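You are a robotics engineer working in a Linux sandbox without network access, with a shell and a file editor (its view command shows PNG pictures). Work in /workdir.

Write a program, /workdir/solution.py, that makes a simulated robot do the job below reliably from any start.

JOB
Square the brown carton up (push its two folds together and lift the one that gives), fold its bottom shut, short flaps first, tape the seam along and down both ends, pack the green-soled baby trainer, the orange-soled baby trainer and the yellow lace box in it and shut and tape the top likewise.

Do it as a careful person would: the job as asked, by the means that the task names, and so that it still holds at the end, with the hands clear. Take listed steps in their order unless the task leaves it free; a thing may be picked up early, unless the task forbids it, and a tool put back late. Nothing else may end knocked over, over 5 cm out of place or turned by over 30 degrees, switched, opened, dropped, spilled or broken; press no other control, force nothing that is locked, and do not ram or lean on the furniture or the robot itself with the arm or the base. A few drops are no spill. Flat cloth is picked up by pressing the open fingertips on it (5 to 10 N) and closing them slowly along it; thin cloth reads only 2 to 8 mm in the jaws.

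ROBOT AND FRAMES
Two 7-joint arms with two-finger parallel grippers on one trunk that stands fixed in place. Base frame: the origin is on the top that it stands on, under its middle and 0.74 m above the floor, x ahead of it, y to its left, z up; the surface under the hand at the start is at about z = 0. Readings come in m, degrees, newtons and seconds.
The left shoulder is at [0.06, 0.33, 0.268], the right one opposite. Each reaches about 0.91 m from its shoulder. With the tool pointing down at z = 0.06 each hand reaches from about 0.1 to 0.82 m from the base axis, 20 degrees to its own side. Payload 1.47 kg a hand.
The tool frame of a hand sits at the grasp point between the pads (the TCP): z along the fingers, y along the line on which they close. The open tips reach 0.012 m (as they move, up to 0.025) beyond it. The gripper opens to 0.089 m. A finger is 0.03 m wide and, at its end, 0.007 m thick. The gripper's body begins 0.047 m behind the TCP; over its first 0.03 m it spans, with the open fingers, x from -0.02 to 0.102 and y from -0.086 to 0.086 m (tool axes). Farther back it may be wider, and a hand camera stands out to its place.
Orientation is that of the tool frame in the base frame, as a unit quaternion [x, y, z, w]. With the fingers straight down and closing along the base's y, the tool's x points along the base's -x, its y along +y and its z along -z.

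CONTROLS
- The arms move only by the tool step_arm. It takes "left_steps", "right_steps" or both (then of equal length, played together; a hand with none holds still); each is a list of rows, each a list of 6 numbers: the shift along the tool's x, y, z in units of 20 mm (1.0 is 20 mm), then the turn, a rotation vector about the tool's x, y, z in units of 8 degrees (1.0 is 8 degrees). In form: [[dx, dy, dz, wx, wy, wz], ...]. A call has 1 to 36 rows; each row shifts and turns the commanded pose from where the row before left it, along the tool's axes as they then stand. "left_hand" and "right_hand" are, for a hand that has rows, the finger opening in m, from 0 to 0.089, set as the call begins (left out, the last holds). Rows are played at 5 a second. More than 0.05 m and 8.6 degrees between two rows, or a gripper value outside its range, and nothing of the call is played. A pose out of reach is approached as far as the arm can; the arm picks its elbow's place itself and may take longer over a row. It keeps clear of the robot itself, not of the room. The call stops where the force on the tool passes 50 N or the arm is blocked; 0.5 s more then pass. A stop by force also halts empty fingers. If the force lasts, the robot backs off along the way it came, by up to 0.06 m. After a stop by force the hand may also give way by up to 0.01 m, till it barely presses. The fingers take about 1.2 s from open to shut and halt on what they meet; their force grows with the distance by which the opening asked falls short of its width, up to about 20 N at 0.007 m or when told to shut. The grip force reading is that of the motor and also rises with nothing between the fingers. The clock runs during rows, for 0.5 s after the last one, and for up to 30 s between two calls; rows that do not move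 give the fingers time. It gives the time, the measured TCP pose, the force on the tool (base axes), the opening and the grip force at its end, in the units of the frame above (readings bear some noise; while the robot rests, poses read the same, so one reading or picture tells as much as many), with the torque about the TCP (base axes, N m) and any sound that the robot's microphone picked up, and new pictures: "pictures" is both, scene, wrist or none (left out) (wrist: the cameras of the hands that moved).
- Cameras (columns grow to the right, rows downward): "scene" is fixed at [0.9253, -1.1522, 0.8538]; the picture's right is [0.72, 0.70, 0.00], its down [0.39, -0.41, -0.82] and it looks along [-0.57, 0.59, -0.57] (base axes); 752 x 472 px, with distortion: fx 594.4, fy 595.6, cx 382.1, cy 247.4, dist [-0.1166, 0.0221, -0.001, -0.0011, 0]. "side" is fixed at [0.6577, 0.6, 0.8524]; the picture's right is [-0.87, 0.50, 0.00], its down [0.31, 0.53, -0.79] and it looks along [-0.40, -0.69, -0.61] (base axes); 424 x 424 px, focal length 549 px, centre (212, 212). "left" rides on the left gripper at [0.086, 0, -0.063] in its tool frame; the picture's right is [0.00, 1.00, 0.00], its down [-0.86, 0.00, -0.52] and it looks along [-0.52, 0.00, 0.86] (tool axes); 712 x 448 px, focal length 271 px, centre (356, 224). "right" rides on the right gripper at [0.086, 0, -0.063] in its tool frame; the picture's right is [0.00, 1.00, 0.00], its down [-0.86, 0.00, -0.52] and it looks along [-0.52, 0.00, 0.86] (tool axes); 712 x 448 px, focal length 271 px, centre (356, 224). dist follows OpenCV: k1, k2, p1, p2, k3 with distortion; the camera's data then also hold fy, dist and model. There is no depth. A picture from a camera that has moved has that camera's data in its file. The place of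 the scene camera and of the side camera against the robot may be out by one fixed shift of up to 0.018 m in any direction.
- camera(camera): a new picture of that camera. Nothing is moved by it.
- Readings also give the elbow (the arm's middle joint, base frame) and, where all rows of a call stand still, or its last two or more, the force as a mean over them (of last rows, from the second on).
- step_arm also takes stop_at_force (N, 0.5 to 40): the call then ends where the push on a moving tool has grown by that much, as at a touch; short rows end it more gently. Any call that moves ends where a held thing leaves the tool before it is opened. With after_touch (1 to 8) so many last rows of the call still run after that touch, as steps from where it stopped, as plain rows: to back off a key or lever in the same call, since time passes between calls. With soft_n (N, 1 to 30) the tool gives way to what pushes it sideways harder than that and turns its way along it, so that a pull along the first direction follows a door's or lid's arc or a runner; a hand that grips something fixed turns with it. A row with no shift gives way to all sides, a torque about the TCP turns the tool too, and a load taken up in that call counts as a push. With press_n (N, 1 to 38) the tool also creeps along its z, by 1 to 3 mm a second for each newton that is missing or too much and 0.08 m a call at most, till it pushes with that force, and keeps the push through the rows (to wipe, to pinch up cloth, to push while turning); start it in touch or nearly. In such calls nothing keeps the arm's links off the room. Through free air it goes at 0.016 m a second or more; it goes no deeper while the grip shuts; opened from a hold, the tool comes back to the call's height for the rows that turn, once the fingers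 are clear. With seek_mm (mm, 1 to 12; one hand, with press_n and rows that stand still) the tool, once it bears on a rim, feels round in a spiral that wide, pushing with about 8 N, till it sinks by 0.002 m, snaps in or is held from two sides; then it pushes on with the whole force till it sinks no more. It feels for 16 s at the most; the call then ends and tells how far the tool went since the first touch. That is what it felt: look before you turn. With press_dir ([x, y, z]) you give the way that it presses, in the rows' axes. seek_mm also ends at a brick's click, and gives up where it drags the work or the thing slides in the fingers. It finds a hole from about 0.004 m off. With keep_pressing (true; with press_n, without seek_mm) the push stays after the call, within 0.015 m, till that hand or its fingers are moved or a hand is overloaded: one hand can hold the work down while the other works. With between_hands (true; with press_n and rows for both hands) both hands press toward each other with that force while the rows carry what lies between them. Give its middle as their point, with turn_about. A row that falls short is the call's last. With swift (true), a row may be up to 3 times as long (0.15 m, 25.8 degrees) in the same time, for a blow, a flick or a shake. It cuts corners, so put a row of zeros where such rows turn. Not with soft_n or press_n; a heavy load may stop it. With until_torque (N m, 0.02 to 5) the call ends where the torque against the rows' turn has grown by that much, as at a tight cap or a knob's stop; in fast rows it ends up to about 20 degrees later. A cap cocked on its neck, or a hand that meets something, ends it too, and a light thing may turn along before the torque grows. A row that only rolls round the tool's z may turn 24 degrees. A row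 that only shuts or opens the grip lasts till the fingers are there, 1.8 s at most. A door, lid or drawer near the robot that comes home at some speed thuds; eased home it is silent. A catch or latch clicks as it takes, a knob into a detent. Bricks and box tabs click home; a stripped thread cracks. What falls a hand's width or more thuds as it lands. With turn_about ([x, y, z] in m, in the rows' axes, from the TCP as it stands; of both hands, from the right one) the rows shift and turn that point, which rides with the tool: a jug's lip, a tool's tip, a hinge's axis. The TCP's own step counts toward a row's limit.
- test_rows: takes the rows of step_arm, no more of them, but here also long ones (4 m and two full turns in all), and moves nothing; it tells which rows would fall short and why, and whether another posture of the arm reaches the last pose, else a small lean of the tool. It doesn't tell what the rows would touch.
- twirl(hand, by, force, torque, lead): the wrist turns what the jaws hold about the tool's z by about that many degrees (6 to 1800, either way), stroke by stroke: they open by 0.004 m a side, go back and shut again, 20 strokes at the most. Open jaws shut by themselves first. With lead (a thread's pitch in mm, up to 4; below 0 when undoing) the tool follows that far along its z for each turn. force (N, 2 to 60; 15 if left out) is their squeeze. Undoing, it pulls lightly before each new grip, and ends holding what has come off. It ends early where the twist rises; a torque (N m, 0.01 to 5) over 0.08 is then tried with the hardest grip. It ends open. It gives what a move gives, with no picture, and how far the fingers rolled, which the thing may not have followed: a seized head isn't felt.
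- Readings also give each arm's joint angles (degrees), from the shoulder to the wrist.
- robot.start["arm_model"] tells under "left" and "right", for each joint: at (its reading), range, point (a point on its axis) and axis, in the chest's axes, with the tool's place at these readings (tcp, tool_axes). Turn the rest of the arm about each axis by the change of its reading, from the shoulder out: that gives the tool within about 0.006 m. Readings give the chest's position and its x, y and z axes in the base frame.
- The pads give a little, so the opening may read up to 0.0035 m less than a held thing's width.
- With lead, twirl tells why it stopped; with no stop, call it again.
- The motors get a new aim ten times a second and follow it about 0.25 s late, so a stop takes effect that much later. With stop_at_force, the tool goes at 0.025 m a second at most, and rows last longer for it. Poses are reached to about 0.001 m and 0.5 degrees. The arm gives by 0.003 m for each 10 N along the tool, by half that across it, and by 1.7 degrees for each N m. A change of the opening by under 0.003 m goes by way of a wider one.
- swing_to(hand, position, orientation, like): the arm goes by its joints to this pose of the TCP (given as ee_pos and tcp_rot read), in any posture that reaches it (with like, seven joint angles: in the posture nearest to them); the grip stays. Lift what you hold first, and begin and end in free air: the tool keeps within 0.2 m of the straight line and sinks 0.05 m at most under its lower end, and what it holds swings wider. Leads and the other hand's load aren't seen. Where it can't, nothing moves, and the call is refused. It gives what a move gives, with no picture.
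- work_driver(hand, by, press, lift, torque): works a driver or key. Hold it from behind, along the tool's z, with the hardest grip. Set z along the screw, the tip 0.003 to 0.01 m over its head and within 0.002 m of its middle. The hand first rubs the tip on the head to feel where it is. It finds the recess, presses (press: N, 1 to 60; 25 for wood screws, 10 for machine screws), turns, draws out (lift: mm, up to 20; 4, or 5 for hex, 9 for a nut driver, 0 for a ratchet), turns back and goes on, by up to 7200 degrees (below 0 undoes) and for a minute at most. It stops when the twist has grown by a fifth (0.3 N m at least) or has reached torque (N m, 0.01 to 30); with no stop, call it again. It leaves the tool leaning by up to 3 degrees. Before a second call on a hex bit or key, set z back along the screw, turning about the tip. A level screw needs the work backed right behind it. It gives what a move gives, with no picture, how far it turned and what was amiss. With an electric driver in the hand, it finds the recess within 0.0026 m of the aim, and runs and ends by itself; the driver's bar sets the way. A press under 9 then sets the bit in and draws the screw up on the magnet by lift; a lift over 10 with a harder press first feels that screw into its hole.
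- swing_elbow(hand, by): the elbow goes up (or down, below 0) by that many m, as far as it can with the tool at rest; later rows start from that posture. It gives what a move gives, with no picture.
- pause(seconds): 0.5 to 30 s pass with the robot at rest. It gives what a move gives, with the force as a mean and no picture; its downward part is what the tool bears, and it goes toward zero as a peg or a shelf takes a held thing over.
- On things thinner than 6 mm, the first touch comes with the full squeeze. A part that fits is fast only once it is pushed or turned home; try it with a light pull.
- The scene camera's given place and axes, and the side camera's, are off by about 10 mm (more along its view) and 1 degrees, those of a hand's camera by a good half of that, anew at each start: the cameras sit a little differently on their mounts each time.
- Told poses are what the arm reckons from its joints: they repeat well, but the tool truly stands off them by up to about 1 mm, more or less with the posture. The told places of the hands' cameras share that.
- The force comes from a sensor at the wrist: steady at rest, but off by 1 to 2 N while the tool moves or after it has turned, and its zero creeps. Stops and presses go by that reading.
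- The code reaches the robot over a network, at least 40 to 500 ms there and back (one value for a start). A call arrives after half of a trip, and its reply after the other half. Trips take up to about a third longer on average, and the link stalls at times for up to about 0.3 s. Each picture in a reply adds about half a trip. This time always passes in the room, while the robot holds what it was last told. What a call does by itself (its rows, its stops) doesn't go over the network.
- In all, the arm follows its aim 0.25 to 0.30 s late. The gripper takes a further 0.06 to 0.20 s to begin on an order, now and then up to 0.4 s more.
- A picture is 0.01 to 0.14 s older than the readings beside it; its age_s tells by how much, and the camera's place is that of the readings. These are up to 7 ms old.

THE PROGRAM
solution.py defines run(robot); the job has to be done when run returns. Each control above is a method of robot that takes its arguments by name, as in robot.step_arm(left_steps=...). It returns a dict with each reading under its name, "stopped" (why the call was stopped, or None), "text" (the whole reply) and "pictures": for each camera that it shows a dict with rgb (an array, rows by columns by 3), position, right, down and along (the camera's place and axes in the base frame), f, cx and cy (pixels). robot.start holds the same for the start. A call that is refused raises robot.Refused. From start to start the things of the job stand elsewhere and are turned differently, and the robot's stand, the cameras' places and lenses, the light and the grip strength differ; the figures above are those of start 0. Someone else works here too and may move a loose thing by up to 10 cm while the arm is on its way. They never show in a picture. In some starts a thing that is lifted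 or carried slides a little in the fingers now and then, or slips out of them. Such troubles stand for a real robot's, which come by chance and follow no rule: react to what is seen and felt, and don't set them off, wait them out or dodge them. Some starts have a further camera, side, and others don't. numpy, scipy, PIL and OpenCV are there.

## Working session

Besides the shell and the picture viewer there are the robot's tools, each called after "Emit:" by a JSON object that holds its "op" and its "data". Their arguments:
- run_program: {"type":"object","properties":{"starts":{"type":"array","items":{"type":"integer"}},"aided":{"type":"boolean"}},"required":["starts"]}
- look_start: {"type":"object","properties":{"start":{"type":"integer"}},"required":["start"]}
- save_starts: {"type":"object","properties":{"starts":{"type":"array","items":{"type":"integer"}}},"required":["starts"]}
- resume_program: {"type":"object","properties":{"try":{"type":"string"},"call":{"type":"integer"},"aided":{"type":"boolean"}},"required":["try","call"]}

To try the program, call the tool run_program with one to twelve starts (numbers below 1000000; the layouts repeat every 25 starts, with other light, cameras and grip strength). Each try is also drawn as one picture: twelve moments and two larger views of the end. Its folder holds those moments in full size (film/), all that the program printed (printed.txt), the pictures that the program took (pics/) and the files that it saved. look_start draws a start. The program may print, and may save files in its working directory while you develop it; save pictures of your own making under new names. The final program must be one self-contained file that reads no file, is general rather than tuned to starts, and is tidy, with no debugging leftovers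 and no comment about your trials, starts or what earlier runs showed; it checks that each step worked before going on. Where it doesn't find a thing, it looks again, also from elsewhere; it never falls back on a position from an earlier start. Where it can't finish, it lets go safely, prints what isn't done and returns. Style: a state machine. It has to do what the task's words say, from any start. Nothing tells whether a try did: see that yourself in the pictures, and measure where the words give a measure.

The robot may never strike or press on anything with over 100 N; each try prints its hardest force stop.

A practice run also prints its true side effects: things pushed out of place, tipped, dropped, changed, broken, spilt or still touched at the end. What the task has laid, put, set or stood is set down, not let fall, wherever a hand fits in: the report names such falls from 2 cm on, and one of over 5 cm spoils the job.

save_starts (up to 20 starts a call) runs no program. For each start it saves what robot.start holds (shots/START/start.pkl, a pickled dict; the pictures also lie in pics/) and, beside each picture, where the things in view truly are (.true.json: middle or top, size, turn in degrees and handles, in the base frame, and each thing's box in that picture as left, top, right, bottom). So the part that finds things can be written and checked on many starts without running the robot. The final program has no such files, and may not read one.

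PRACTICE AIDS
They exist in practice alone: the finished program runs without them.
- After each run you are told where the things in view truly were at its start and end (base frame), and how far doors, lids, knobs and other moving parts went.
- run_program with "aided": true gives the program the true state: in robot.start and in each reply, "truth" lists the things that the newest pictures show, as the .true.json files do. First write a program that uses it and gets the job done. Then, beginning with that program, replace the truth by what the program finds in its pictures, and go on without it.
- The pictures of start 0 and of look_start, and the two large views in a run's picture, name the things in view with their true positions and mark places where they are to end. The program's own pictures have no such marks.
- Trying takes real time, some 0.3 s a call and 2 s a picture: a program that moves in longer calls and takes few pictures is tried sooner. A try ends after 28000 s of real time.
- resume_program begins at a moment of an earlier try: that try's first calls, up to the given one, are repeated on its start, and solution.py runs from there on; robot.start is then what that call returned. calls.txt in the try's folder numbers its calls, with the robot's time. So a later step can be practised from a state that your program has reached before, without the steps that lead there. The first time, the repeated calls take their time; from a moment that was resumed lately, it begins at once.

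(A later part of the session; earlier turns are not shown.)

```bash
cd /workdir && wc -l src/*.py && cat src/a_geom.py src/b_arm.py
```

```text
  118 src/a_geom.py
  472 src/b_arm.py
  127 src/c_things.py
  215 src/d1_sight.py
  142 src/d2_eyes.py
  715 src/e_job.py
 1789 total
"""Squares up a flat carton, shuts and tapes its bottom, packs it, and shuts and tapes its top.

Lengths are in metres and angles in degrees; a pose is a 4 x 4 matrix in the base frame.
The job is the state machine in class Job; Eyes finds things, Rig moves the arms.
"""
import collections
import functools
import itertools
import re

import cv2
import numpy as np
from numpy.linalg import inv, norm
from scipy.ndimage import map_coordinates
from scipy.optimize import least_squares
from scipy.spatial.transform import Rotation

LEFT, RIGHT = 'left', 'right'
HANDS = (LEFT, RIGHT)
SIDE = {LEFT: 1, RIGHT: -1}
OTHER = {LEFT: RIGHT, RIGHT: LEFT}
X, Y, Z = np.eye(3)
OPEN = 0.089


class Trouble(Exception):
    """A step did not come out as it should."""


# ---------------------------------------------------------------- geometry

def sin(angle):
    return np.sin(np.radians(angle))


def cos(angle):
    return np.cos(np.radians(angle))


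def wrap(angle, period=360):
    return (angle + period / 2) % period - period / 2


def shift(*offset):
    T = np.eye(4)
    T[:3, 3] = np.ravel(offset)
    return T


def turn(axis, angle):
    T = np.eye(4)
    T[:3, :3] = Rotation.from_rotvec(np.radians(angle) * np.asarray(axis)).as_matrix()
    return T


def on_table(x, y, yaw=0.0):
    return shift(x, y, 0) @ turn(Z, yaw)


def yaw_of(T):
    return np.degrees(np.arctan2(T[1, 0], T[0, 0]))


def raised(T, height):
    return shift(0, 0, height) @ T


def apply(T, points):
    return np.asarray(points, float) @ T[:3, :3].T + T[:3, 3]


def down(heading):
    """The tool pointing down, with its camera toward the heading."""
    return turn(Z, heading) @ turn(X, 180)


def gap(a, b):
    """Distance and angle between two poses."""
    cosine = (np.trace(a[:3, :3].T @ b[:3, :3]) - 1) / 2
    return norm(a[:3, 3] - b[:3, 3]), np.degrees(np.arccos(np.clip(cosine, -1, 1)))


def rotation_vector(T):
    return Rotation.from_matrix(T[:3, :3]).as_rotvec(degrees=True)


def blend(a, b, share):
    T = a @ turn(rotation_vector(inv(a) @ b), share)
    T[:3, 3] += share * (b[:3, 3] - a[:3, 3])
    return T


def fill_in(ways, step, angle):
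    """Cuts each hand's list of poses into short steps that the hands take together."""
    paths = {hand: [way[0]] for hand, way in ways.items()}
    for i in range(1, max(map(len, ways.values()))):
        legs = {hand: (paths[hand][-1], way[min(i, len(way) - 1)]) for hand, way in ways.items()}
        count = max(1, int(np.ceil(max(np.max(np.divide(gap(*leg), (step, angle))) for leg in legs.values()))))
        for hand, leg in legs.items():
            paths[hand] += [blend(*leg, (k + 1) / count) for k in range(count)]
    return paths


class Block:
    """A box in a frame, given by its ranges along that frame's axes."""

    def __init__(self, frame, *ranges):
        self.frame = frame @ shift(np.mean(ranges, axis=1))
        self.back = inv(self.frame)
        self.half = np.ptp(ranges, axis=1) / 2

    def distance(self, points):
        excess = np.abs(apply(self.back, points)) - self.half
        return norm(np.maximum(excess, 0), axis=-1) + np.minimum(excess.max(-1), 0)


def nearest(blocks, points):
    return min(block.distance(points).min() for block in blocks)


# ---------------------------------------------------------------- the arms

def chain(link, radius, *points):
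    """Balls (link, x, y, z, radius) that fill a tube through the points."""
    balls = []
        count = int(np.ceil(norm(np.subtract(a, b)) / (0.9 * radius)))
        balls += [(link, *p, radius) for p in np.linspace(a, b, count, endpoint=False)]
    return balls + [(link, *points[-1], radius)]


def spin(axis, radians):
    """Rotation matrices about one coordinate axis."""
    i, j = (axis + 1) % 3, (axis + 2) % 3
    R = np.zeros(np.shape(radians) + (3, 3))
    R[..., axis, axis] = 1
    R[..., i, i] = R[..., j, j] = np.cos(radians)
    R[..., j, i] = np.sin(radians)
    R[..., i, j] = -R[..., j, i]
    return R


class Arm:
    """Kinematics of one arm, and its shape as balls. Q is a stack of postures."""

    LIMITS = np.array([[-175, 175], [-116, 118], [-175, 175], [-3, 181], [-175, 175], [-95, 178], [-175, 175]])
    LINKS = np.array([[0, 0, 0], [0, 0, 0], [0, 0, 0], [0.0525, 0, 0.293], [-0.0775, 0, 0.3425],
                      [0, 0, 0], [-0.076, 0, 0.2469]])
    SHAPE = np.array(
        chain(0, 0.052, (0, 0, -0.22), (0, 0, 0))
        + chain(2, 0.046, (0, 0.075, 0), (0, 0.072, 0.11), (0, 0, 0.15), (0, 0, 0.21))
        + chain(3, 0.046, (0.026, 0, 0.25), (0.0525, 0, 0.293))
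        + chain(4, 0.043, (0, -0.065, 0), (-0.0775, -0.06, 0.07), (-0.0775, 0, 0.13), (-0.0775, 0, 0.23))
        + chain(5, 0.038, (0, 0.025, -0.088), (0, 0.05, -0.0625), (0, 0.05, 0))
        + chain(6, 0.042, (0, 0, 0), (-0.076, 0, 0), (-0.076, 0, 0.09))
        + [(7, 0, y, -0.115, 0.037) for y in (-0.015, 0.015)] + [(7, 0, y, -0.075, 0.032) for y in (-0.022, 0.022)]
        + [(7, -0.038, 0, -0.095, 0.024), (7, 0.088, 0, -0.072, 0.02), (7, 0.06, 0, -0.098, 0.015)])
    TOOL_FLIP = np.array([-1, -1, 1])

    def __init__(self, side):
        self.shoulder = np.array([0.06, 0.33 * side, 0.268])
        self.sense = np.array([-side, 1] * 3 + [-side], float)
        self.link = self.SHAPE[:, 0].astype(int)
        self.centres = self.SHAPE[:, 1:4] * [1, -side, 1]
        self.radii = self.SHAPE[:, 4]
        a, b = self.link[:, None], self.link[None]
        self.pairs = np.nonzero((a <= 2) & (b >= 5) | (a == 0) & (b >= 3) | (a == 4) & (b == 7)
                                | (a == 2) & (b == 4) & (self.centres[None, :, 2] > 0.15))

    def frames(self, Q):
        """Axes and origins of the base, the six inner links and the tool."""
        Q = np.radians(np.atleast_2d(Q)) * self.sense
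        R, P = [np.tile(np.eye(3), (len(Q), 1, 1))], [np.tile(self.shoulder, (len(Q), 1))]
        for i in range(7):
            P.append(P[-1] + R[-1] @ self.LINKS[i])
            R.append(R[-1] @ spin(1 if i % 2 else 2, Q[:, i]))
        R[-1] = R[-1] * self.TOOL_FLIP
        return np.stack(R, 1), np.stack(P, 1)

    def tool(self, q):
        R, P = self.frames(q)
        T = shift(P[0, 7])
        T[:3, :3] = R[0, 7]
        return T

    def balls(self, Q, extra):
        """Centres and radii of the arm's balls, followed by extra ones that ride on the tool."""
        R, P = self.frames(Q)
        link = np.r_[self.link, np.full(len(extra), 7)]
        centres = np.vstack([self.centres, extra[:, :3]])
        return P[:, link] + np.einsum('nkij,kj->nki', R[:, link], centres), np.r_[self.radii, extra[:, 3]]

    def spare_travel(self, Q):
        return np.minimum(Q - self.LIMITS[:, 0], self.LIMITS[:, 1] - Q).min(-1)

    def pitch(self, Q):
        """How far the tool is tipped from pointing down, about the line between its pads."""
        up = self.frames(Q)[0][:, 7, 2]
        return np.degrees(np.arctan2(up[:, 0], -up[:, 2]))

    def postures(self, T):
        """All postures that put the tool at T, one for each branch and setting of the last joint."""
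        rolls = np.arange(-170, 171, 5.0)
        q7 = np.radians(np.tile(rolls, 2)) * self.sense[6]
        R6 = (T[:3, :3] * self.TOOL_FLIP) @ spin(2, -q7)
        reach = T[:3, 3] - R6 @ self.LINKS[6] - self.shoulder
        upper, fore = self.LINKS[3], self.LINKS[4]
        with np.errstate(invalid='ignore'):
            bend = np.arccos(((reach ** 2).sum(1) - upper @ upper - fore @ fore) / (2 * norm(upper) * norm(fore)))
            q4 = np.arctan2(upper[0], upper[2]) - np.arctan2(fore[0], fore[2]) + bend
            in_forearm = spin(1, -q4) @ upper + fore
            in_wrist = np.einsum('nji,nj->ni', R6, reach)
            q5 = np.arcsin(-in_wrist[:, 1] / in_forearm[:, 0])
        q5[len(rolls):] = np.pi - q5[len(rolls):]
        q6 = np.arctan2(in_forearm[:, 0] * np.cos(q5), in_forearm[:, 2]) - np.arctan2(in_wrist[:, 0], in_wrist[:, 2])
        R3 = R6 @ spin(1, -q6) @ spin(2, -q5) @ spin(1, -q4)
        Q = np.column_stack([np.arctan2(R3[:, 1, 2], R3[:, 0, 2]), np.arccos(np.clip(R3[:, 2, 2], -1, 1)),
                             np.arctan2(R3[:, 2, 1], -R3[:, 2, 0]), q4, q5, q6, q7])
        Q = np.vstack([Q, Q * [1, -1, 1, 1, 1, 1, 1] + [np.pi, 0, np.pi, 0, 0, 0, 0]])
        Q = wrap(np.degrees(Q) * self.sense)
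        return Q[self.spare_travel(Q) > 0]

    def follow(self, Q, path):
        """The postures by which step_arm takes the tool along the path from each of Q, and the worst miss."""
        Q = np.atleast_2d(Q)
        track, miss = [], np.zeros(len(Q))
        for T in path:
            for gain in (0.5, 1, 1):
                R, P = self.frames(Q)
                axes = np.stack([R[:, i + 1, :, 1 if i % 2 else 2] * self.sense[i] for i in range(7)], 1)
                J = np.concatenate([np.cross(axes, P[:, 7:] - P[:, 1:]), 0.3 * axes], 2)
                E = T[:3, :3] @ R[:, 7].transpose(0, 2, 1)
                error = np.c_[T[:3, 3] - P[:, 7], 0.15 * (E[:, [2, 0, 1], [1, 2, 0]] - E[:, [1, 2, 0], [2, 0, 1]])]
                step = J @ np.linalg.solve(J.transpose(0, 2, 1) @ J + 1e-5 * np.eye(6), error[..., None])
                Q = Q + gain * np.degrees(step[..., 0])
            miss = np.maximum(miss, norm(error, axis=1))
            track.append(Q)
        return np.stack(track, 1), miss


def tip_length(width):
    """How far the fingertips reach beyond the TCP at an opening."""
    return np.interp(width, [0, 0.03, 0.06, 0.075, OPEN], [0.0245, 0.024, 0.021, 0.017, 0.012])


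def finger_balls(width):
    tip = tip_length(width)
    return np.array([(0, s * (width / 2 + out), tip - back, 0.014) for s in (-1, 1)
                     for out, back in ((0.003, 0.012), (0.008, 0.036), (0.018, 0.06), (0.028, 0.08))])


NO_BALLS = np.zeros((0, 4))
BASE = np.eye(4)
MAST = [Block(BASE, (-0.03, 0.03), (-0.03, 0.03), (0, 2)), Block(BASE, (-0.09, 0.07), (-0.035, 0.035), (0, 0.11))]
FENCE = [Block(BASE, (-2, 2), (-2, 2), (-1, 0)), Block(BASE, (0.61, 2), (-2, 2), (0, 2)), Block(BASE, (-2, -0.31), (-2, 2), (0, 2)),
         Block(BASE, (0.18, 2), (0.5, 2), (0, 2)), Block(BASE, (-2, 2), (0.48, 2), (0, 0.2)),
         Block(BASE, (-2, 2), (-2, -0.86), (0, 0.2)), Block(BASE, (0.46, 2), (-2, -0.59), (0, 0.16))]
REST = np.array([-5.0, -44, 0, 132, 0, 92, -5])
SHOULDER_BACK = np.array([135.0, -12, -115, 43, 12, 124, 0])
EASY, FAIR, TOO_AWKWARD = 1.3, 3, 25


class Rig:
    """Moves the arms, keeping them clear of each other and of the known obstacles."""

    def __init__(self, robot):
        self.robot = robot
        self.reply = robot.start
        self.arms = {hand: Arm(SIDE[hand]) for hand in HANDS}
        self.aim = {hand: self.pose(hand) for hand in HANDS}
        self.load = {hand: NO_BALLS for hand in HANDS}
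        self.obstacles = {'mast': MAST, 'fence': FENCE}
        self.dead_ends = collections.defaultdict(list)
        self.sounds = []

    # readings

    def pose(self, hand):
        T = shift(self.reply[hand + '_ee_pos'])
        T[:3, :3] = Rotation.from_quat(self.reply[hand + '_tcp_rot']).as_matrix()
        return T

    def joints(self, hand):
        return np.array(self.reply[hand + '_joint angles'], float)

    def force(self, hand):
        return np.array(self.reply[hand + '_ft_force'], float)

    def width(self, hand):
        return self.reply[hand + '_width']

    # planning

    def balls(self, hand, Q):
        return self.arms[hand].balls(Q, np.vstack([finger_balls(self.width(hand)), self.load[hand]]))

    def clearance(self, hand, Q, touching=None):
        """For each posture the arm's distance from itself and from the room.

        With touching, the obstacles it names do not count, nor do the fingers and their load.
        """
        arm = self.arms[hand]
        centres, radii = self.balls(hand, Q)
        i, j = arm.pairs
        own = (norm(centres[:, i] - centres[:, j], axis=2) - radii[i] - radii[j]).min(1)
        moving = slice(np.count_nonzero(arm.link == 0), len(radii) if touching is None else len(arm.link))
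        blocks = [b for name, group in self.obstacles.items() if name not in (touching or ()) for b in group]
        room = np.min([(b.distance(centres[:, moving]) - radii[moving]).min(1) for b in blocks], axis=0)
        trunk, held = slice(np.count_nonzero(arm.link <= 4)), slice(len(arm.link), None)
        return own, np.minimum(room, ball_gap(centres[:, trunk], radii[trunk], centres[:, held], radii[held]))

    def spacing(self, hand, Q):
        """For each posture the arm's distance from the other arm as it stands."""
        return ball_gap(*self.balls(hand, Q), *self.balls(OTHER[hand], self.joints(OTHER[hand])))

    def tracks(self, hand, path, alone):
        """The joint tracks by which the arm can follow a path, with their strain, the easiest first.

        An arm is reluctant to turn its wrist over, and if it works alone, to turn its shoulder round.
        """
        arm = self.arms[hand]
        starts = arm.postures(path[0])
        for posture in self.dead_ends[hand]:
            starts = starts[np.abs(starts - posture).max(1) > 40]
        if not len(starts):
            return []
        Q, miss = arm.follow(starts, path)
        jump = np.abs(np.diff(Q, axis=1, prepend=Q[:, :1])).max((1, 2))
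        strain = (shortfall(arm.spare_travel(Q).min(1), 22, 6) + (jump / 25) ** 2 + 1000 * (miss > 0.01)
                  + ((Q[:, :, [1, 2, 4]] / [90, 200, 200]) ** 2).sum(2).mean(1)
                  + (2 + 6 * alone) * (Q[:, 0, 5] < 0) + alone * ((Q[:, 0, [0, 2]] / 135) ** 4).sum(1)
                  + (((Q[:, 0] - self.joints(hand)) / [250, 250, 250, 250, 250, 250, 600]) ** 2).sum(1))
        Q = Q[:, spread(len(path), 40)]
        return [(strain[k], Q[k]) for k in np.argsort(strain) if strain[k] < TOO_AWKWARD]

    def plan(self, ways, touching=(), partner=None, limit=TOO_AWKWARD):
        """The cost and the joint tracks of the easiest manner to follow the ways; no tracks if all cost over the limit.

        With a way for one hand only, partner is the posture of the other arm.
        """
        options = {hand: self.tracks(hand, path, len(ways) == 1) for hand, path in fill_in(ways, 0.03, 8).items()}
        for hand in set(HANDS) - set(ways):
            options[hand] = [(0, np.array([self.joints(hand) if partner is None else partner]))]

        @functools.cache
        def examine(hand, k):
            cost, Q = options[hand][k]
            if hand in ways:
                own, room = (d.min() for d in self.clearance(hand, Q, touching))
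                cost += shortfall(own, 0.072, 0.006) + shortfall(room, 0.025, 0.007)
            return cost, self.balls(hand, Q)

        best = np.inf, None
        for (i, (left_strain, left)), (j, (right_strain, right)) in itertools.product(*(enumerate(options[hand]) for hand in HANDS)):
            if left_strain + right_strain < limit and examine(LEFT, i)[0] + right_strain < limit:
                cost = examine(LEFT, i)[0] + examine(RIGHT, j)[0]
                if cost < limit:
                    cost += shortfall(ball_gap(*examine(LEFT, i)[1], *examine(RIGHT, j)[1]).min(), 0.06, 0.011)
                if cost < limit:
                    best, limit = (cost, {LEFT: left, RIGHT: right}), cost
        return best

    def choose(self, ways, touching=(), hands=HANDS, enough=EASY):
        """The first of the ways that one arm follows easily enough while the other gives room, or else
        the least awkward: (cost, hand, index)."""
        best = TOO_AWKWARD, None, None
        for (index, way), hand in itertools.product(enumerate(ways), hands):
            cost = self.plan({hand: way}, touching, giving_room(hand, way), 0.9 * best[0])[0]
            if cost < best[0]:
                best = cost, hand, index
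            if cost < enough:
                break
        return best

    def route(self, hand, goal, attempt=0):
        """Postures through which the arm can swing to the goal, or None. Each attempt finds another way.

        Two trees of free swings grow from both ends till they meet. What the hand carries is
        not tipped about the line between the pads, on which it could turn.
        """
        arm, start = self.arms[hand], self.joints(hand)
        ends = np.array([start, goal])
        at_ends = np.array([*self.clearance(hand, ends), self.spacing(hand, ends)]) - 0.004
        random, berth = np.random.default_rng(attempt), (0, 0.012, 0, 0.025, 0.005)[attempt]
        lever = norm(self.load[hand][:, :3], axis=1).max(initial=0)
        pitches, first, last = arm.pitch(ends), arm.tool(start), arm.tool(goal)

        def free(Q):
            away = np.abs(Q[:, None] - ends).max(2)
            needed = np.minimum((at_ends[:, None] + (0.0002 + berth / 40) * away).min(2), np.add([[0.05], [0.03], [0.06]], berth))
            distances = np.array([*self.clearance(hand, Q), self.spacing(hand, Q)])
            tipped = np.abs(arm.pitch(Q) - pitches.mean()) - np.ptp(pitches) / 2
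            return (distances > needed).all(0) & (tipped * lever < 2) & (arm.spare_travel(Q) > min(8, *arm.spare_travel(ends)) - 1)

        def advance(a, b):
            """b, if the arm gets there from a; else a posture well before it is blocked."""
            line = np.linspace(a, b, int(np.abs(a - b).max() / 3) + 2)
            for k in range(1, len(line), 12):
                blocked = np.flatnonzero(~free(line[k:k + 12]))
                if len(blocked):
                    return line[int(0.7 * (k + blocked[0] - 1))]
            return b

        def over_the_way(scatter, tree):
            """A posture that holds the tool over its straight way."""
            share = np.clip(random.uniform(-0.2, 1.2), 0, 1)
            q = start + share * (goal - start) + random.normal(0, scatter, 7)
            T = blend(first, last, share)
            T[:3, 3] += random.uniform((-1, -1, 0), (1, 1, 2)) * scatter / 250
            yaw, lean = random.normal(0, scatter, 2)
            T[:3, :3] = (turn(Z, yaw / 2) @ turn(np.cross(Z, T[:3, 1]), lean) @ T)[:3, :3]
            return min(arm.postures(T), key=lambda option: norm(option - q), default=q)

        def wrist_high(scatter, tree):
            shares = np.clip(random.uniform(-0.5, 1.5, 2), 0, 1).repeat((4, 3))
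            q = start + shares * (goal - start) + random.normal(0, scatter / 2, 7)
            q[[1, 3]] = q[1] * random.uniform(), random.uniform(50, 120)
            return q

        def near_the_tree(scatter, tree):
            return tree[random.integers(len(tree))][-1] + random.normal(0, 1.5 * scatter, 7) * random.integers(2, size=7)

        def grow(tree, target):
            branch = min(tree, key=lambda branch: norm((branch[-1] - target) * [1, 1, 1, 1, 0.6, 0.6, 0.3]))
            tree.append([*branch, advance(branch[-1], target)])
            return tree[-1] if (tree[-1][-1] != branch[-1]).any() else tree.pop()

        if at_ends[2, 1] < 0.01:
            return None
        if attempt < 2 and advance(start, goal) is goal:
            return [goal]
        trees = [[start]], [[goal]]
        for k in range(700):
            sample = (over_the_way, wrist_high, near_the_tree)[0 if lever > 0.1 else k // 2 % 3]
            branch = grow(trees[k % 2], sample(random.uniform(5, min(25 + k / 4, 60)), trees[k % 2]))
            other = grow(trees[1 - k % 2], branch[-1])
            if other[-1] is branch[-1]:
                way, stops = (other + branch[::-1] if k % 2 else branch + other[::-1]), [start]
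                while len(way) > 1:
                    beyond = range(len(way) - 1 - (len(stops) == 1), 1, -1)
                    way = way[next((i for i in beyond if advance(way[0], way[i]) is way[i]), 1):]
                    stops.append(way[0])
                return stops[1:]
        return None

    # motion

    def take_in(self, reply):
        self.reply = reply
        for line in reply['text'].splitlines():
            if line.startswith('heard:'):
                self.sounds += [word.strip() for word in line[6:].split(',')]

    def swing(self, hand, goal):
        """One straight move of the joints, in halves where the tool would stray far; returns whether it got there."""
        arm, start = self.arms[hand], self.joints(hand)
        T = arm.tool(goal)
        places = arm.frames(np.linspace(start, goal, 9))[1][:, 7]
        strays = (norm(places - np.linspace(places[0], places[-1], 9), axis=1).max() > 0.14
                  or places[:, 2].min() < places[[0, -1], 2].min() - 0.03)
        if not strays:
            try:
                self.take_in(self.robot.swing_to(hand=hand, position=T[:3, 3].tolist(), like=goal.tolist(),
                                                 orientation=Rotation.from_matrix(T[:3, :3]).as_quat().tolist()))
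            except self.robot.Refused:
                if np.abs(goal - start).max() < 15:
                    return False
            else:
                self.aim[hand] = self.pose(hand) if self.reply['stopped'] else T
                if self.reply['stopped']:
                    raise Trouble(f'the {hand} arm was stopped on its way')
                return self.stands_at(hand, goal)
        return self.swing(hand, (start + goal) / 2) and self.swing(hand, goal)

    def travel(self, hand, goal):
        for attempt in range(5):
            stops = self.route(hand, goal, attempt)
            if stops is None and attempt == 0:
                break
            if stops is not None and all(self.swing(hand, q) for q in stops):
                return True
        return False

    def ready(self, ways, touching=()):
        """Brings each hand to the start of its way, in a posture that suits all of the way."""
        for _ in range(4):
            cost, tracks = self.plan(ways, touching)
            if cost > TOO_AWKWARD:
                break
            order = sorted(ways, key=lambda hand: -self.spacing(hand, tracks[hand][:1])[0])
            if len(ways) > 1 and self.route(order[0], tracks[order[0]][0]) is None:
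                self.rest(order[1])
            if all(self.travel(hand, tracks[hand][0]) for hand in order):
                stuck = self.falling_short(ways)
                if not stuck:
                    return
            else:
                stuck = [hand for hand in order if not self.stands_at(hand, tracks[hand][0])]
            for hand in stuck[:1]:
                self.dead_ends[hand].append(tracks[hand][0])
        raise Trouble('the work is out of reach for the ' + ' and '.join(ways) + ' arm')

    def falling_short(self, ways):
        """The hands that, by the robot's own reckoning, would not get along their ways."""
        paths = fill_in(ways, 0.06, 16)
        count = max(map(len, paths.values()))
        if count == 1:
            return []
        text = self.robot.test_rows(**{hand + '_steps': rows_along([path[k] for k in spread(count, 37)])
                                       for hand, path in paths.items()})['text']
        return [hand for hand in ways if hand + ' hand would fall short' in text]

    def stands_at(self, hand, posture):
        return np.abs(self.joints(hand) - posture).max() < 12

    def rest(self, hand, posture=REST):
        """Takes the hand up and out of the way, if need be after the other."""
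        if not (self.stands_at(hand, posture) or self.travel(hand, posture)
                or self.travel(OTHER[hand], REST) and self.travel(hand, posture)):
            raise Trouble(f'the {hand} arm has no free way')

    def ready_alone(self, hand, way, touching=()):
        """As ready, for one hand, to which the other arm gives room."""
        if not self.stands_at(OTHER[hand], SHOULDER_BACK):
            self.rest(OTHER[hand], giving_room(hand, way))
        self.ready({hand: way}, touching)

    def move(self, ways, widths=None, step=0.025, angle=6.0, settle=0, **options):
        """Takes the hands through their poses together; returns whether they got to the end."""
        paths = fill_in({hand: [self.aim[hand], *way] for hand, way in ways.items()}, step, angle)
        paths = {hand: path[1:] + path[-1:] * settle for hand, path in paths.items()}
        options.update({hand + '_hand': float(width) for hand, width in (widths or {}).items()})
        done = 0
        while done < max(map(len, paths.values())):
            for hand, path in paths.items():
                part = [self.aim[hand], *path[done:done + 36]]
                options[hand + '_steps'], self.aim[hand] = rows_along(part), part[-1]
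            self.take_in(self.robot.step_arm(**options))
            stopped = self.reply['stopped'] or ''
            if not stopped and 'out of reach' not in self.reply['text']:
                done += 36
                continue
            self.aim.update({hand: self.pose(hand) for hand in (HANDS if stopped else ways)})
            # Fingers that come off card they pressed on are reported as if they had lost it.
            parted = re.search(r'row (\d+) \((\w+) hand\): the held thing left', stopped)
            if not parted or len(self.load[parted[2]]):
                return False
            done += max(int(parted[1]) - 2, 0)
        return True

    def follow(self, ways, **options):
        """As move, for a motion that has to get to its end."""
        if not self.move(ways, **options):
            raise Trouble('a move of the ' + ' and '.join(ways) + ' hand was cut short')

    def grip(self, widths):
        widths = {hand: width for hand, width in widths.items() if abs(width - self.width(hand)) > 0.001}
        if widths:
            self.move({hand: [self.aim[hand]] for hand in widths}, widths, settle=1)

    def touch(self, hand, T, force):
        """Moves slowly toward T; returns whether the hand met something."""
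        self.move({hand: [T]}, step=0.002, stop_at_force=force)
        return bool(self.reply['stopped'])


def giving_room(hand, way):
    """The posture in which the other arm leaves the hand room for its way."""
    return SHOULDER_BACK if min(SIDE[hand] * T[1, 3] for T in way) < -0.09 else REST


def rows_along(path):
    steps = [inv(a) @ b for a, b in zip(path, path[1:])]
    return [np.r_[T[:3, 3] / 0.02, rotation_vector(T) / 8].tolist() for T in steps]


def spread(count, most):
    """At most so many indices, spread evenly from the first to the last of count."""
    return np.unique(np.linspace(0, count - 1, most).round().astype(int))


def ball_gap(centres_a, radii_a, centres_b, radii_b):
    """The least distance between two sets of balls, for each of a stack of such sets."""
    squares = ((centres_a ** 2).sum(2)[:, :, None] + (centres_b ** 2).sum(2)[:, None]
               - 2 * centres_a @ centres_b.transpose(0, 2, 1))
    return (np.sqrt(np.maximum(squares, 0)) - radii_a[:, None] - radii_b).min((1, 2))


def shortfall(value, wanted, scale):
    return (np.maximum(0, wanted - value) / scale) ** 2
```

```bash
cd /workdir && cat src/c_things.py src/d1_sight.py
```

```text
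# ---------------------------------------------------------------- the things

GREEN, ORANGE, LACES = 'green-soled trainer', 'orange-soled trainer', 'lace box'
GUN, CARTON, LEAFLET = 'tape gun', 'carton', 'leaflet'
GOODS = (LACES, ORANGE, GREEN)

# A thing's frame lies on the table under it. A trainer's x points to its toe, the gun's to its nose.
EXTENT = {GREEN: ((-0.074, 0.074), (-0.0265, 0.0265), (0, 0.058)),
          ORANGE: ((-0.074, 0.074), (-0.0265, 0.0265), (0, 0.058)),
          LACES: ((-0.045, 0.045), (-0.02, 0.02), (0, 0.026)),
          GUN: ((-0.153, 0.153), (-0.056, 0.069), (0, 0.058))}

# The carton's y runs along its seams. While it lies, its frame is under the long wall that is
# lowest, its top flaps point along x, and the fold that gives is toward -y.
LENGTH, WIDTH, WALL, FLAP, CARD = 0.22, 0.15, 0.092, 0.075, 0.004
TUBE = WALL + 2 * FLAP
END, FLANK = LENGTH / 2 + CARD, WIDTH / 2 + CARD

# The stances that the carton goes through, with its reach along x and its height in each.
FLAT, LYING, INVERTED, ON_SIDE, UPRIGHT = 'flat', 'lying', 'inverted', 'on its side', 'upright'
REACH = {FLAT: TUBE / 2, LYING: TUBE / 2, INVERTED: FLANK, ON_SIDE: 0.0855, UPRIGHT: FLANK}
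HEIGHT = {FLAT: 0.013, LYING: 2 * FLANK, INVERTED: 0.171, ON_SIDE: 2 * FLANK, UPRIGHT: 0.096}
SHEET = ((-TUBE / 2, TUBE / 2), (-LENGTH / 2 - WIDTH, LENGTH / 2), (0, HEIGHT[FLAT]))

GUN_GRIP, GUN_ROLLER, GUN_NOSE, ROLLER_RADIUS = (-0.112, -0.012, 0.03), (0.139, -0.044, 0.029), (0.151, 0, 0), 0.012
GUN_BALLS = np.array([(0.139, -0.044, z, 0.013) for z in (0.01, 0.029, 0.048)]
                     + [(0.105, -0.015, z, 0.018) for z in (0.012, 0.044)]
                     + [(0.035 + 0.032 * cos(a), 0.015 + 0.032 * sin(a), z, 0.024)
                        for a in range(0, 360, 45) for z in (0.016, 0.042)]
                     + [(x, -0.012, 0.029, 0.02) for x in (-0.035, -0.07)])

# The leaflet's frame is at the middle of its front edge, with x pointing in under its face.
LEAFLET_WIDTH, LEAFLET_FACE, LEAFLET_LEAN = 0.42, 0.297, 26.8


def corners(ranges):
    return np.array(list(itertools.product(*ranges)), float)


def footprint(name, pose):
    """Points spread over the patch of table that a thing covers."""
    along, across, _ = EXTENT[name]
    return apply(pose, corners((np.linspace(*along, 7), np.linspace(*across, 3), [0.01])))


def blocks_of(name, pose):
    if name == LEAFLET:
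        across = -LEAFLET_WIDTH / 2, LEAFLET_WIDTH / 2
        return [Block(pose @ turn(Y, LEAFLET_LEAN), (0, 0.06), across, (0, LEAFLET_FACE)), Block(pose, (0.01, 0.2), across, (0, 0.01))]
    return [Block(pose, *EXTENT[name])]


def carton_blocks(pose, stance):
    if stance == FLAT:
        return [Block(pose, *SHEET)]
    flaps = 0.06 if stance in (INVERTED, UPRIGHT) else 0
    return [Block(pose, (-REACH[stance], REACH[stance]), (-END, END), (0, HEIGHT[stance] + flaps))]


def oval(x, y, z, length, width=None, count=12):
    angles = np.linspace(0, 360, count, endpoint=False)
    return np.c_[x + length / 2 * cos(angles), y + (width or length) / 2 * sin(angles), np.full(count, z)]


def border(ranges, out):
    """Points round the top of a box, this far outside it."""
    along, across = (np.linspace(low - out, high + out, 5) for low, high in ranges[:2])
    return np.array([(x, y, ranges[2][1]) for x in along for y in across if x in along[::4] or y in across[::4]])


# A thing is found by its marks, and then measured by the outlines of its parts, which are listed by colour.
# The parts may depend on further values, each within about its spread of 0.
Looks = collections.namedtuple('Looks', 'marks parts spreads', defaults=[()])


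def box_looks(colour, ranges):
    marks = [(colour, border(ranges, -0.006)), ('not ' + colour, border(ranges, 0.008))]
    return Looks(marks, lambda: {colour: [corners(ranges)]})


def trainer_looks(colour):
    marks = [('pale', oval(-0.042, 0, 0.057, 0.02, 0.008)), (colour, oval(-0.043, 0, 0.057, 0.044, 0.028)),
             (colour, oval(-0.004, 0, 0.052, 0.03, 0.01)), ('black', oval(0.042, 0, 0.035, 0.02, 0.012))]
    heel = np.vstack([oval(-0.04, 0, 0.003, 0.068, 0.047), oval(-0.042, 0, 0.03, 0.06, 0.042), oval(-0.044, 0, 0.057, 0.05, 0.03)])
    front = np.vstack([oval(0.014, 0, 0.004, 0.11, 0.054), oval(0.02, 0, 0.02, 0.108, 0.052), oval(-0.01, 0, 0.05, 0.04, 0.02)])
    return Looks(marks, lambda: {'not grey': [heel, front], 'pale': [oval(-0.042, 0, 0.0578, 0.036, 0.019, 24)]})


def gun_looks(held=False):
    """While it is held, the gun may also have turned about the line between the pads, and slid across them."""
    marks = [('red', oval(0.035, 0.015, 0.056, 0.056)), ('orange', oval(0.035, 0.015, 0.054, 0.093)),
             ('red', oval(-0.09, -0.012, 0.04, 0.11, 0.008))]
    hub = oval(0.035, 0.015, 0.055, 0.073, count=24)
    handle = np.array([(x, -0.012 + y, 0.029 + z) for x in (-0.152, -0.026) for y, z, _ in oval(0, 0, 0, 0.024, 0.036)])

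    def parts(pivot=0.0, slide=0.0):
        slip = raised(shift(GUN_GRIP), slide) @ turn(Y, pivot) @ inv(shift(GUN_GRIP))
        return {'red': [apply(slip, hub), apply(slip, handle)]}

    return Looks(marks, parts, (10, 0.002) if held else ())


def carton_looks(stance, flaps):
    """The squared carton. Its shape has a skew and, while it stands, a change of angle for each upper flap."""
    reach, height = REACH[stance], HEIGHT[stance]
    inside = np.add(((-reach, reach), (-END, END), (0, height)), (CARD, -CARD))

    def parts(skew=0.0, *bends):
        shear = np.eye(4)
        shear[1, 0 if flaps else 2] = skew
        shapes = [np.vstack([corners(inside + CARD * np.outer(axis, (-1, 1))) for axis in (X, Y, Z)])]
        for k, bend in enumerate(bends):
            out, half, z = ((LENGTH / 2, WIDTH / 2 - CARD, height - 2 * CARD), (WIDTH / 2, LENGTH / 2, height - CARD))[k % 2]
            hinge = turn(Z, 90 - 90 * k) @ shift(out, 0, z) @ turn(Y, -flaps[k % 2] - bend)
            shapes.append(apply(hinge, corners(((0, CARD), (-half, half), (0, FLAP)))))
        return {'card': [apply(shear, shape) for shape in shapes]}

    marks = [('card', border(((-reach, reach), (-END, END), (0, z)), -0.007)) for z in (0.007, height - 0.007)]
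    if flaps and not flaps[1]:
        marks.append(('card', corners(((-WIDTH / 2, WIDTH / 2), (-0.1, 0, 0.1), [height + FLAP - 0.02]))))
    return Looks(marks, parts, (0.05, 8, 8, 8, 8) if flaps else (0.05,))


LOOKS = {GREEN: trainer_looks('green'), ORANGE: trainer_looks('orange'), GUN: gun_looks(),
         LACES: box_looks('yellow', EXTENT[LACES]), CARTON: box_looks('card', SHEET)}


# ---------------------------------------------------------------- pictures

# Ranges of hue, saturation and brightness, once the bare table is made a grey of brightness 1.
COLOURS = {'card': ((14, 46), (0.23, 1), (0.12, 9)), 'yellow': ((41, 64), (0.36, 1), (0.35, 9)),
           'red': ((-18, 14), (0.36, 1), (0.25, 9)), 'orange': ((10, 38), (0.48, 1), (0.25, 9)),
           'green': ((70, 150), (0.22, 1), (0.25, 9)), 'black': ((-180, 180), (0, 0.4), (0, 0.5)),
           'pale': ((-180, 180), (0, 0.25), (0.6, 9)), 'grey': ((-180, 180), (0, 0.2), (0.48, 1.32))}
PLAIN_GREY = np.full(3, 160.0)
SPHERE = np.array([p / norm(p) for p in corners([(-1, 0, 1)] * 3) if p.any()])


class View:
    """One picture from a hand's camera, sorted into colours."""

    def __init__(self, hand, picture, balls, mount, grey):
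        self.hand, self.rgb, self.focal = hand, picture['rgb'], picture['f']
        self.centre = np.array([picture['cx'], picture['cy']]) - 0.5
        self.told = shift(picture['position'])
        self.told[:3, :3] = np.column_stack([picture[axis] for axis in ('right', 'down', 'along')])
        self.adjust(mount, grey)
        hidden = np.zeros(self.rgb.shape[:2], np.uint8)
        for points in balls[:, None, :3] + (balls[:, 3, None, None] + 0.006) * SPHERE:
            if apply(self.back, points)[:, 2].min() > 0.01:
                cv2.fillConvexPoly(hidden, cv2.convexHull(self.pixels(points).astype(np.int32)), 1)
        self.clear = hidden == 0

    def adjust(self, mount, grey):
        """Takes on how the camera truly sits on its mount, and the colour in which it shows the table."""
        self.pose = self.told @ mount
        self.back = inv(self.pose)
        self.hsv = cv2.cvtColor(cv2.GaussianBlur((self.rgb / grey).astype(np.float32), (0, 0), 0.7), cv2.COLOR_RGB2HSV)
        self.hsv[..., 0] = wrap(self.hsv[..., 0])

    def pixels(self, points):
        seen = apply(self.back, points)
        return self.centre + self.focal * seen[..., :2] / np.maximum(seen[..., 2:], 1e-3)

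    def rays(self, pixels):
        rays = np.c_[(pixels - self.centre) / self.focal, np.ones(len(pixels))]
        return rays / norm(rays, axis=1, keepdims=True)

    def read(self, image, points):
        return map_coordinates(image, self.pixels(points).T[::-1], np.float64, order=1).T

    def sees(self, points):
        return self.read(self.clear, points) > 0.99

    def mask(self, colour):
        if colour.startswith('not '):
            return ~self.mask(colour[4:])
        return cv2.inRange(self.hsv, *np.array(COLOURS[colour], float).T) > 0

    def edge_distance(self, colour):
        """For each pixel how far it lies outside the patches of a colour; below 0 inside.

        What a patch encloses belongs to it, unless it is pale as the table is.
        """
        patches = cv2.morphologyEx((self.mask(colour) & self.clear).astype(np.uint8), cv2.MORPH_CLOSE, np.ones((3, 3)))
        outlines = cv2.findContours(patches, cv2.RETR_LIST if colour == 'pale' else cv2.RETR_EXTERNAL, cv2.CHAIN_APPROX_SIMPLE)[0]
        filled = cv2.drawContours(0 * patches, [c for c in outlines if cv2.contourArea(c) > 40], -1, 1, -1)
        outside, inside = (cv2.distanceTransform(m, cv2.DIST_L2, cv2.DIST_MASK_PRECISE) for m in (1 - filled, filled | ~self.clear))
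        return cv2.GaussianBlur(np.clip(outside - inside + filled - 0.5, -50, 50), (0, 0), 1)

    def outline(self, parts):
        """Points along the visible outline of some convex parts, as weights on the parts' corners."""
        points = np.vstack(parts)
        pixels, unit = self.pixels(points).astype(np.float32), np.eye(len(points))
        indices = np.split(np.arange(len(points)), np.cumsum([len(part) for part in parts])[:-1])
        rings = [k[cv2.convexHull(pixels[k], returnPoints=False).ravel()] for k in indices]
        weights = []
        for ring in rings:
            for i, j in zip(ring, np.roll(ring, 1)):
                count = int(np.clip(norm(pixels[i] - pixels[j]) / 5, 1, 40))
                for share in (np.arange(count) + 0.5) / count:
                    weight = share * unit[i] + (1 - share) * unit[j]
                    if all(cv2.pointPolygonTest(pixels[other], weight @ pixels, True) < 0.5 for other in rings if other is not ring):
                        weights.append(weight)
        weights = np.reshape(weights, (-1, len(points)))
        return weights[self.sees(weights @ points)]


def share_of(views, colour, points):
    """For each point the share of the views seeing it that show the colour there; NaN if none sees it."""
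    seen = np.array([view.sees(points) for view in views])
    shown = np.array([view.read(view.mask(colour), points) for view in views])
    return (shown * seen).sum(0) / np.where(seen.any(0), seen.sum(0), np.nan)


def search(views, marks, area, yaws):
    """The pose on the table at which the marks, pairs of a colour and points, match the views best."""
    cell = 0.005
    margin = int(max(norm(points[:, :2], axis=1).max() for _, points in marks) / cell) + 2
    xs, ys = (np.arange(low - margin * cell, high + margin * cell, cell) for low, high in area)
    size = len(xs) - 2 * margin, len(ys) - 2 * margin
    scores = np.ones((len(yaws), *size))
    for colour, points in marks:
        shares = share_of(views, colour, np.stack(np.meshgrid(xs, ys, points[0, 2], indexing='ij'), -1)[:, :, 0])
        shares = cv2.GaussianBlur(np.nan_to_num(shares, nan=0.8 if colour.startswith('not') else 0.2), (0, 0), 0.7)
        for k, yaw in enumerate(yaws):
            offsets = np.round(apply(turn(Z, yaw), points)[:, :2] / cell).astype(int) + margin
            scores[k] *= np.mean([shares[i:i + size[0], j:j + size[1]] for i, j in offsets], 0)
    k, i, j = np.unravel_index(scores.argmax(), scores.shape)
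    return on_table(xs[i + margin], ys[j + margin], yaws[k]), scores.max() ** (1 / len(marks))


def fit_outline(views, looks, start):
    """Moves and shapes a thing till the outlines of its parts run round the patches of their colours.

    Returns the share of the outlines that does, the thing's pose and the further values of its shape.
    """
    spreads = np.array([0.02, 0.02, 10, *looks.spreads])
    edges = {(view, colour): view.edge_distance(colour) for view in views for colour in looks.parts()}

    def parts_at(values):
        T = start @ on_table(*(values * spreads)[:3])
        return {colour: [apply(T, part) for part in parts] for colour, parts in looks.parts(*(values * spreads)[3:]).items()}

    def misses(values, outlines):
        parts = parts_at(values)
        return np.concatenate([view.read(edge, outlines[view, colour] @ np.vstack(parts[colour])) for (view, colour), edge in edges.items()])

    values = np.zeros(len(spreads))
    for tolerance in (6, 3, 1.5, 1):
        outlines = {(view, colour): view.outline(parts_at(values)[colour]) for view, colour in edges}
        values = least_squares(lambda values: np.r_[misses(values, outlines), values], values, loss='cauchy',
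                               f_scale=tolerance, xtol=1e-3, max_nfev=25).x
    left, values = misses(values, outlines), values * spreads
    return np.count_nonzero(np.abs(left) < 3) / max(len(left), 20), start @ on_table(*values[:3]), values[3:]


def crossing(view_a, rays_a, view_b, rays_b, mounts):
    """Where pairs of rays from two views meet, by how many pixels they miss, and the sine of their angle."""
    A, B = view_a.told @ mounts[view_a.hand], view_b.told @ mounts[view_b.hand]
    a, b, base = rays_a @ A[:3, :3].T, rays_b @ B[:3, :3].T, B[:3, 3] - A[:3, 3]
    normal = np.cross(a, b)
    sine = norm(normal, axis=1) + 1e-9
    depth = (np.cross(base, b) * normal).sum(1) / sine ** 2
    return A[:3, 3] + depth[:, None] * a, view_a.focal * (normal @ base) / sine / np.clip(depth, 0.01, 0.6), sine


def match_features(views):
    """For each two views the rays to the features that both show."""
    found = []
    for view in views:
        keys, descriptors = cv2.SIFT_create(contrastThreshold=0.015).detectAndCompute(view.rgb, view.clear.astype(np.uint8))
        if len(keys) > 2:
            found.append((view, view.rays(np.array([key.pt for key in keys]) - 0.25), descriptors))
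    pairs = []
    for (view_a, rays_a, seen_a), (view_b, rays_b, seen_b) in itertools.combinations(found, 2):
        matches = [m for m, n in cv2.BFMatcher().knnMatch(seen_a, seen_b, 2) if m.distance < 0.8 * n.distance]
        a, b = rays_a[[m.queryIdx for m in matches]], rays_b[[m.trainIdx for m in matches]]
        _, miss, sine = crossing(view_a, a, view_b, b, dict.fromkeys(HANDS, BASE))
        good = (np.abs(miss) < 14) & (sine > 0.12)
        pairs.append((view_a, a[good], view_b, b[good]))
    return pairs


def calibrate(pairs):
    """How each camera must be off its told place for the rays to the same features to meet."""
    def mounts(values):
        return {hand: shift(v[:3] * 0.005) @ turn(v[3:], 0.5) for hand, v in zip(HANDS, values.reshape(2, 6))}

    values = np.zeros(12)
    for tolerance in (3, 1, 0.5):
        values = least_squares(lambda v: np.concatenate([crossing(*pair, mounts(v))[1] for pair in pairs] + [0.3 * v]),
                               values, loss='cauchy', f_scale=tolerance, xtol=1e-3).x
    return mounts(values)


def table_grey(views):
    pixels = np.vstack([cv2.blur(view.rgb, (5, 5))[view.clear][::7] for view in views]) + 1.0
    grey = PLAIN_GREY
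    for tint in (1.4, 1.12, 1.08):
        ratios = pixels / grey
        grey = np.median(pixels[(ratios.max(1) < tint * ratios.min(1)) & (ratios.min(1) > 0.55)], axis=0)
    return grey


def find_leaflet(pairs, mounts):
    """The leaflet's pose, from the features that lie in a plane leaning as its face does; None if too few do."""
    points = np.vstack([p[(np.abs(miss) < 1) & (sine > 0.2)] for p, miss, sine in (crossing(*pair, mounts) for pair in pairs)])
    points = points[Block(BASE, (-0.5, 0.65), (-0.9, 0.45), (0.02, 0.28)).distance(points) < 0]
    face, heading = points[:0], 0
    for yaw in range(0, 360, 2):
        depths = points @ (turn(Z, yaw) @ turn(Y, LEAFLET_LEAN))[:3, 0]
        for near in np.abs(depths - depths[::5, None]) < 0.005:
            if near.sum() > len(face):
                face, heading = points[near], yaw
    if len(face) < 25:
        return None
    x, y, z = apply(turn(Z, -heading), face).T
    slope, offset = np.polyfit(y, x - z * sin(LEAFLET_LEAN) / cos(LEAFLET_LEAN), 1)
    middles = np.arange(y.min(), y.max(), 0.002)
    covered = (np.abs(y - middles[:, None]) < LEAFLET_WIDTH / 2).sum(1)
    middle = middles[covered >= covered.max() - 1].mean()
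    return turn(Z, heading) @ on_table(offset + slope * middle, middle, -np.degrees(slope))


def locate(views, looks, area, yaws, guesses=()):
    """Where a thing is: (how well it fits, pose, further values of its shape)."""
    found, score = search(views, looks.marks, area, yaws)
    fits = [fit_outline(views, looks, start) for start in ([found, *guesses] if score > 0.45 else guesses)]
    return max(fits, key=lambda fit: fit[0], default=(0, None, None))


def facing_sheet(views, sheet):
    """The flat carton's outline is the same either way round, but the slots between its upper flaps are not."""
    def slot_brightness(T):
        lines = [apply(T, corners(((-0.11, -0.09, -0.07, 0.07, 0.09, 0.11), [LENGTH / 2 - WIDTH + off], [0.01])))
                 for off in np.arange(-0.008, 0.009, 0.001)]
        return min(np.concatenate([view.read(view.hsv[..., 2], line)[view.sees(line)] for view in views] + [[1]]).mean() for line in lines)

    return min(sheet, sheet @ on_table(0, -WIDTH, 180), key=slot_brightness)
```

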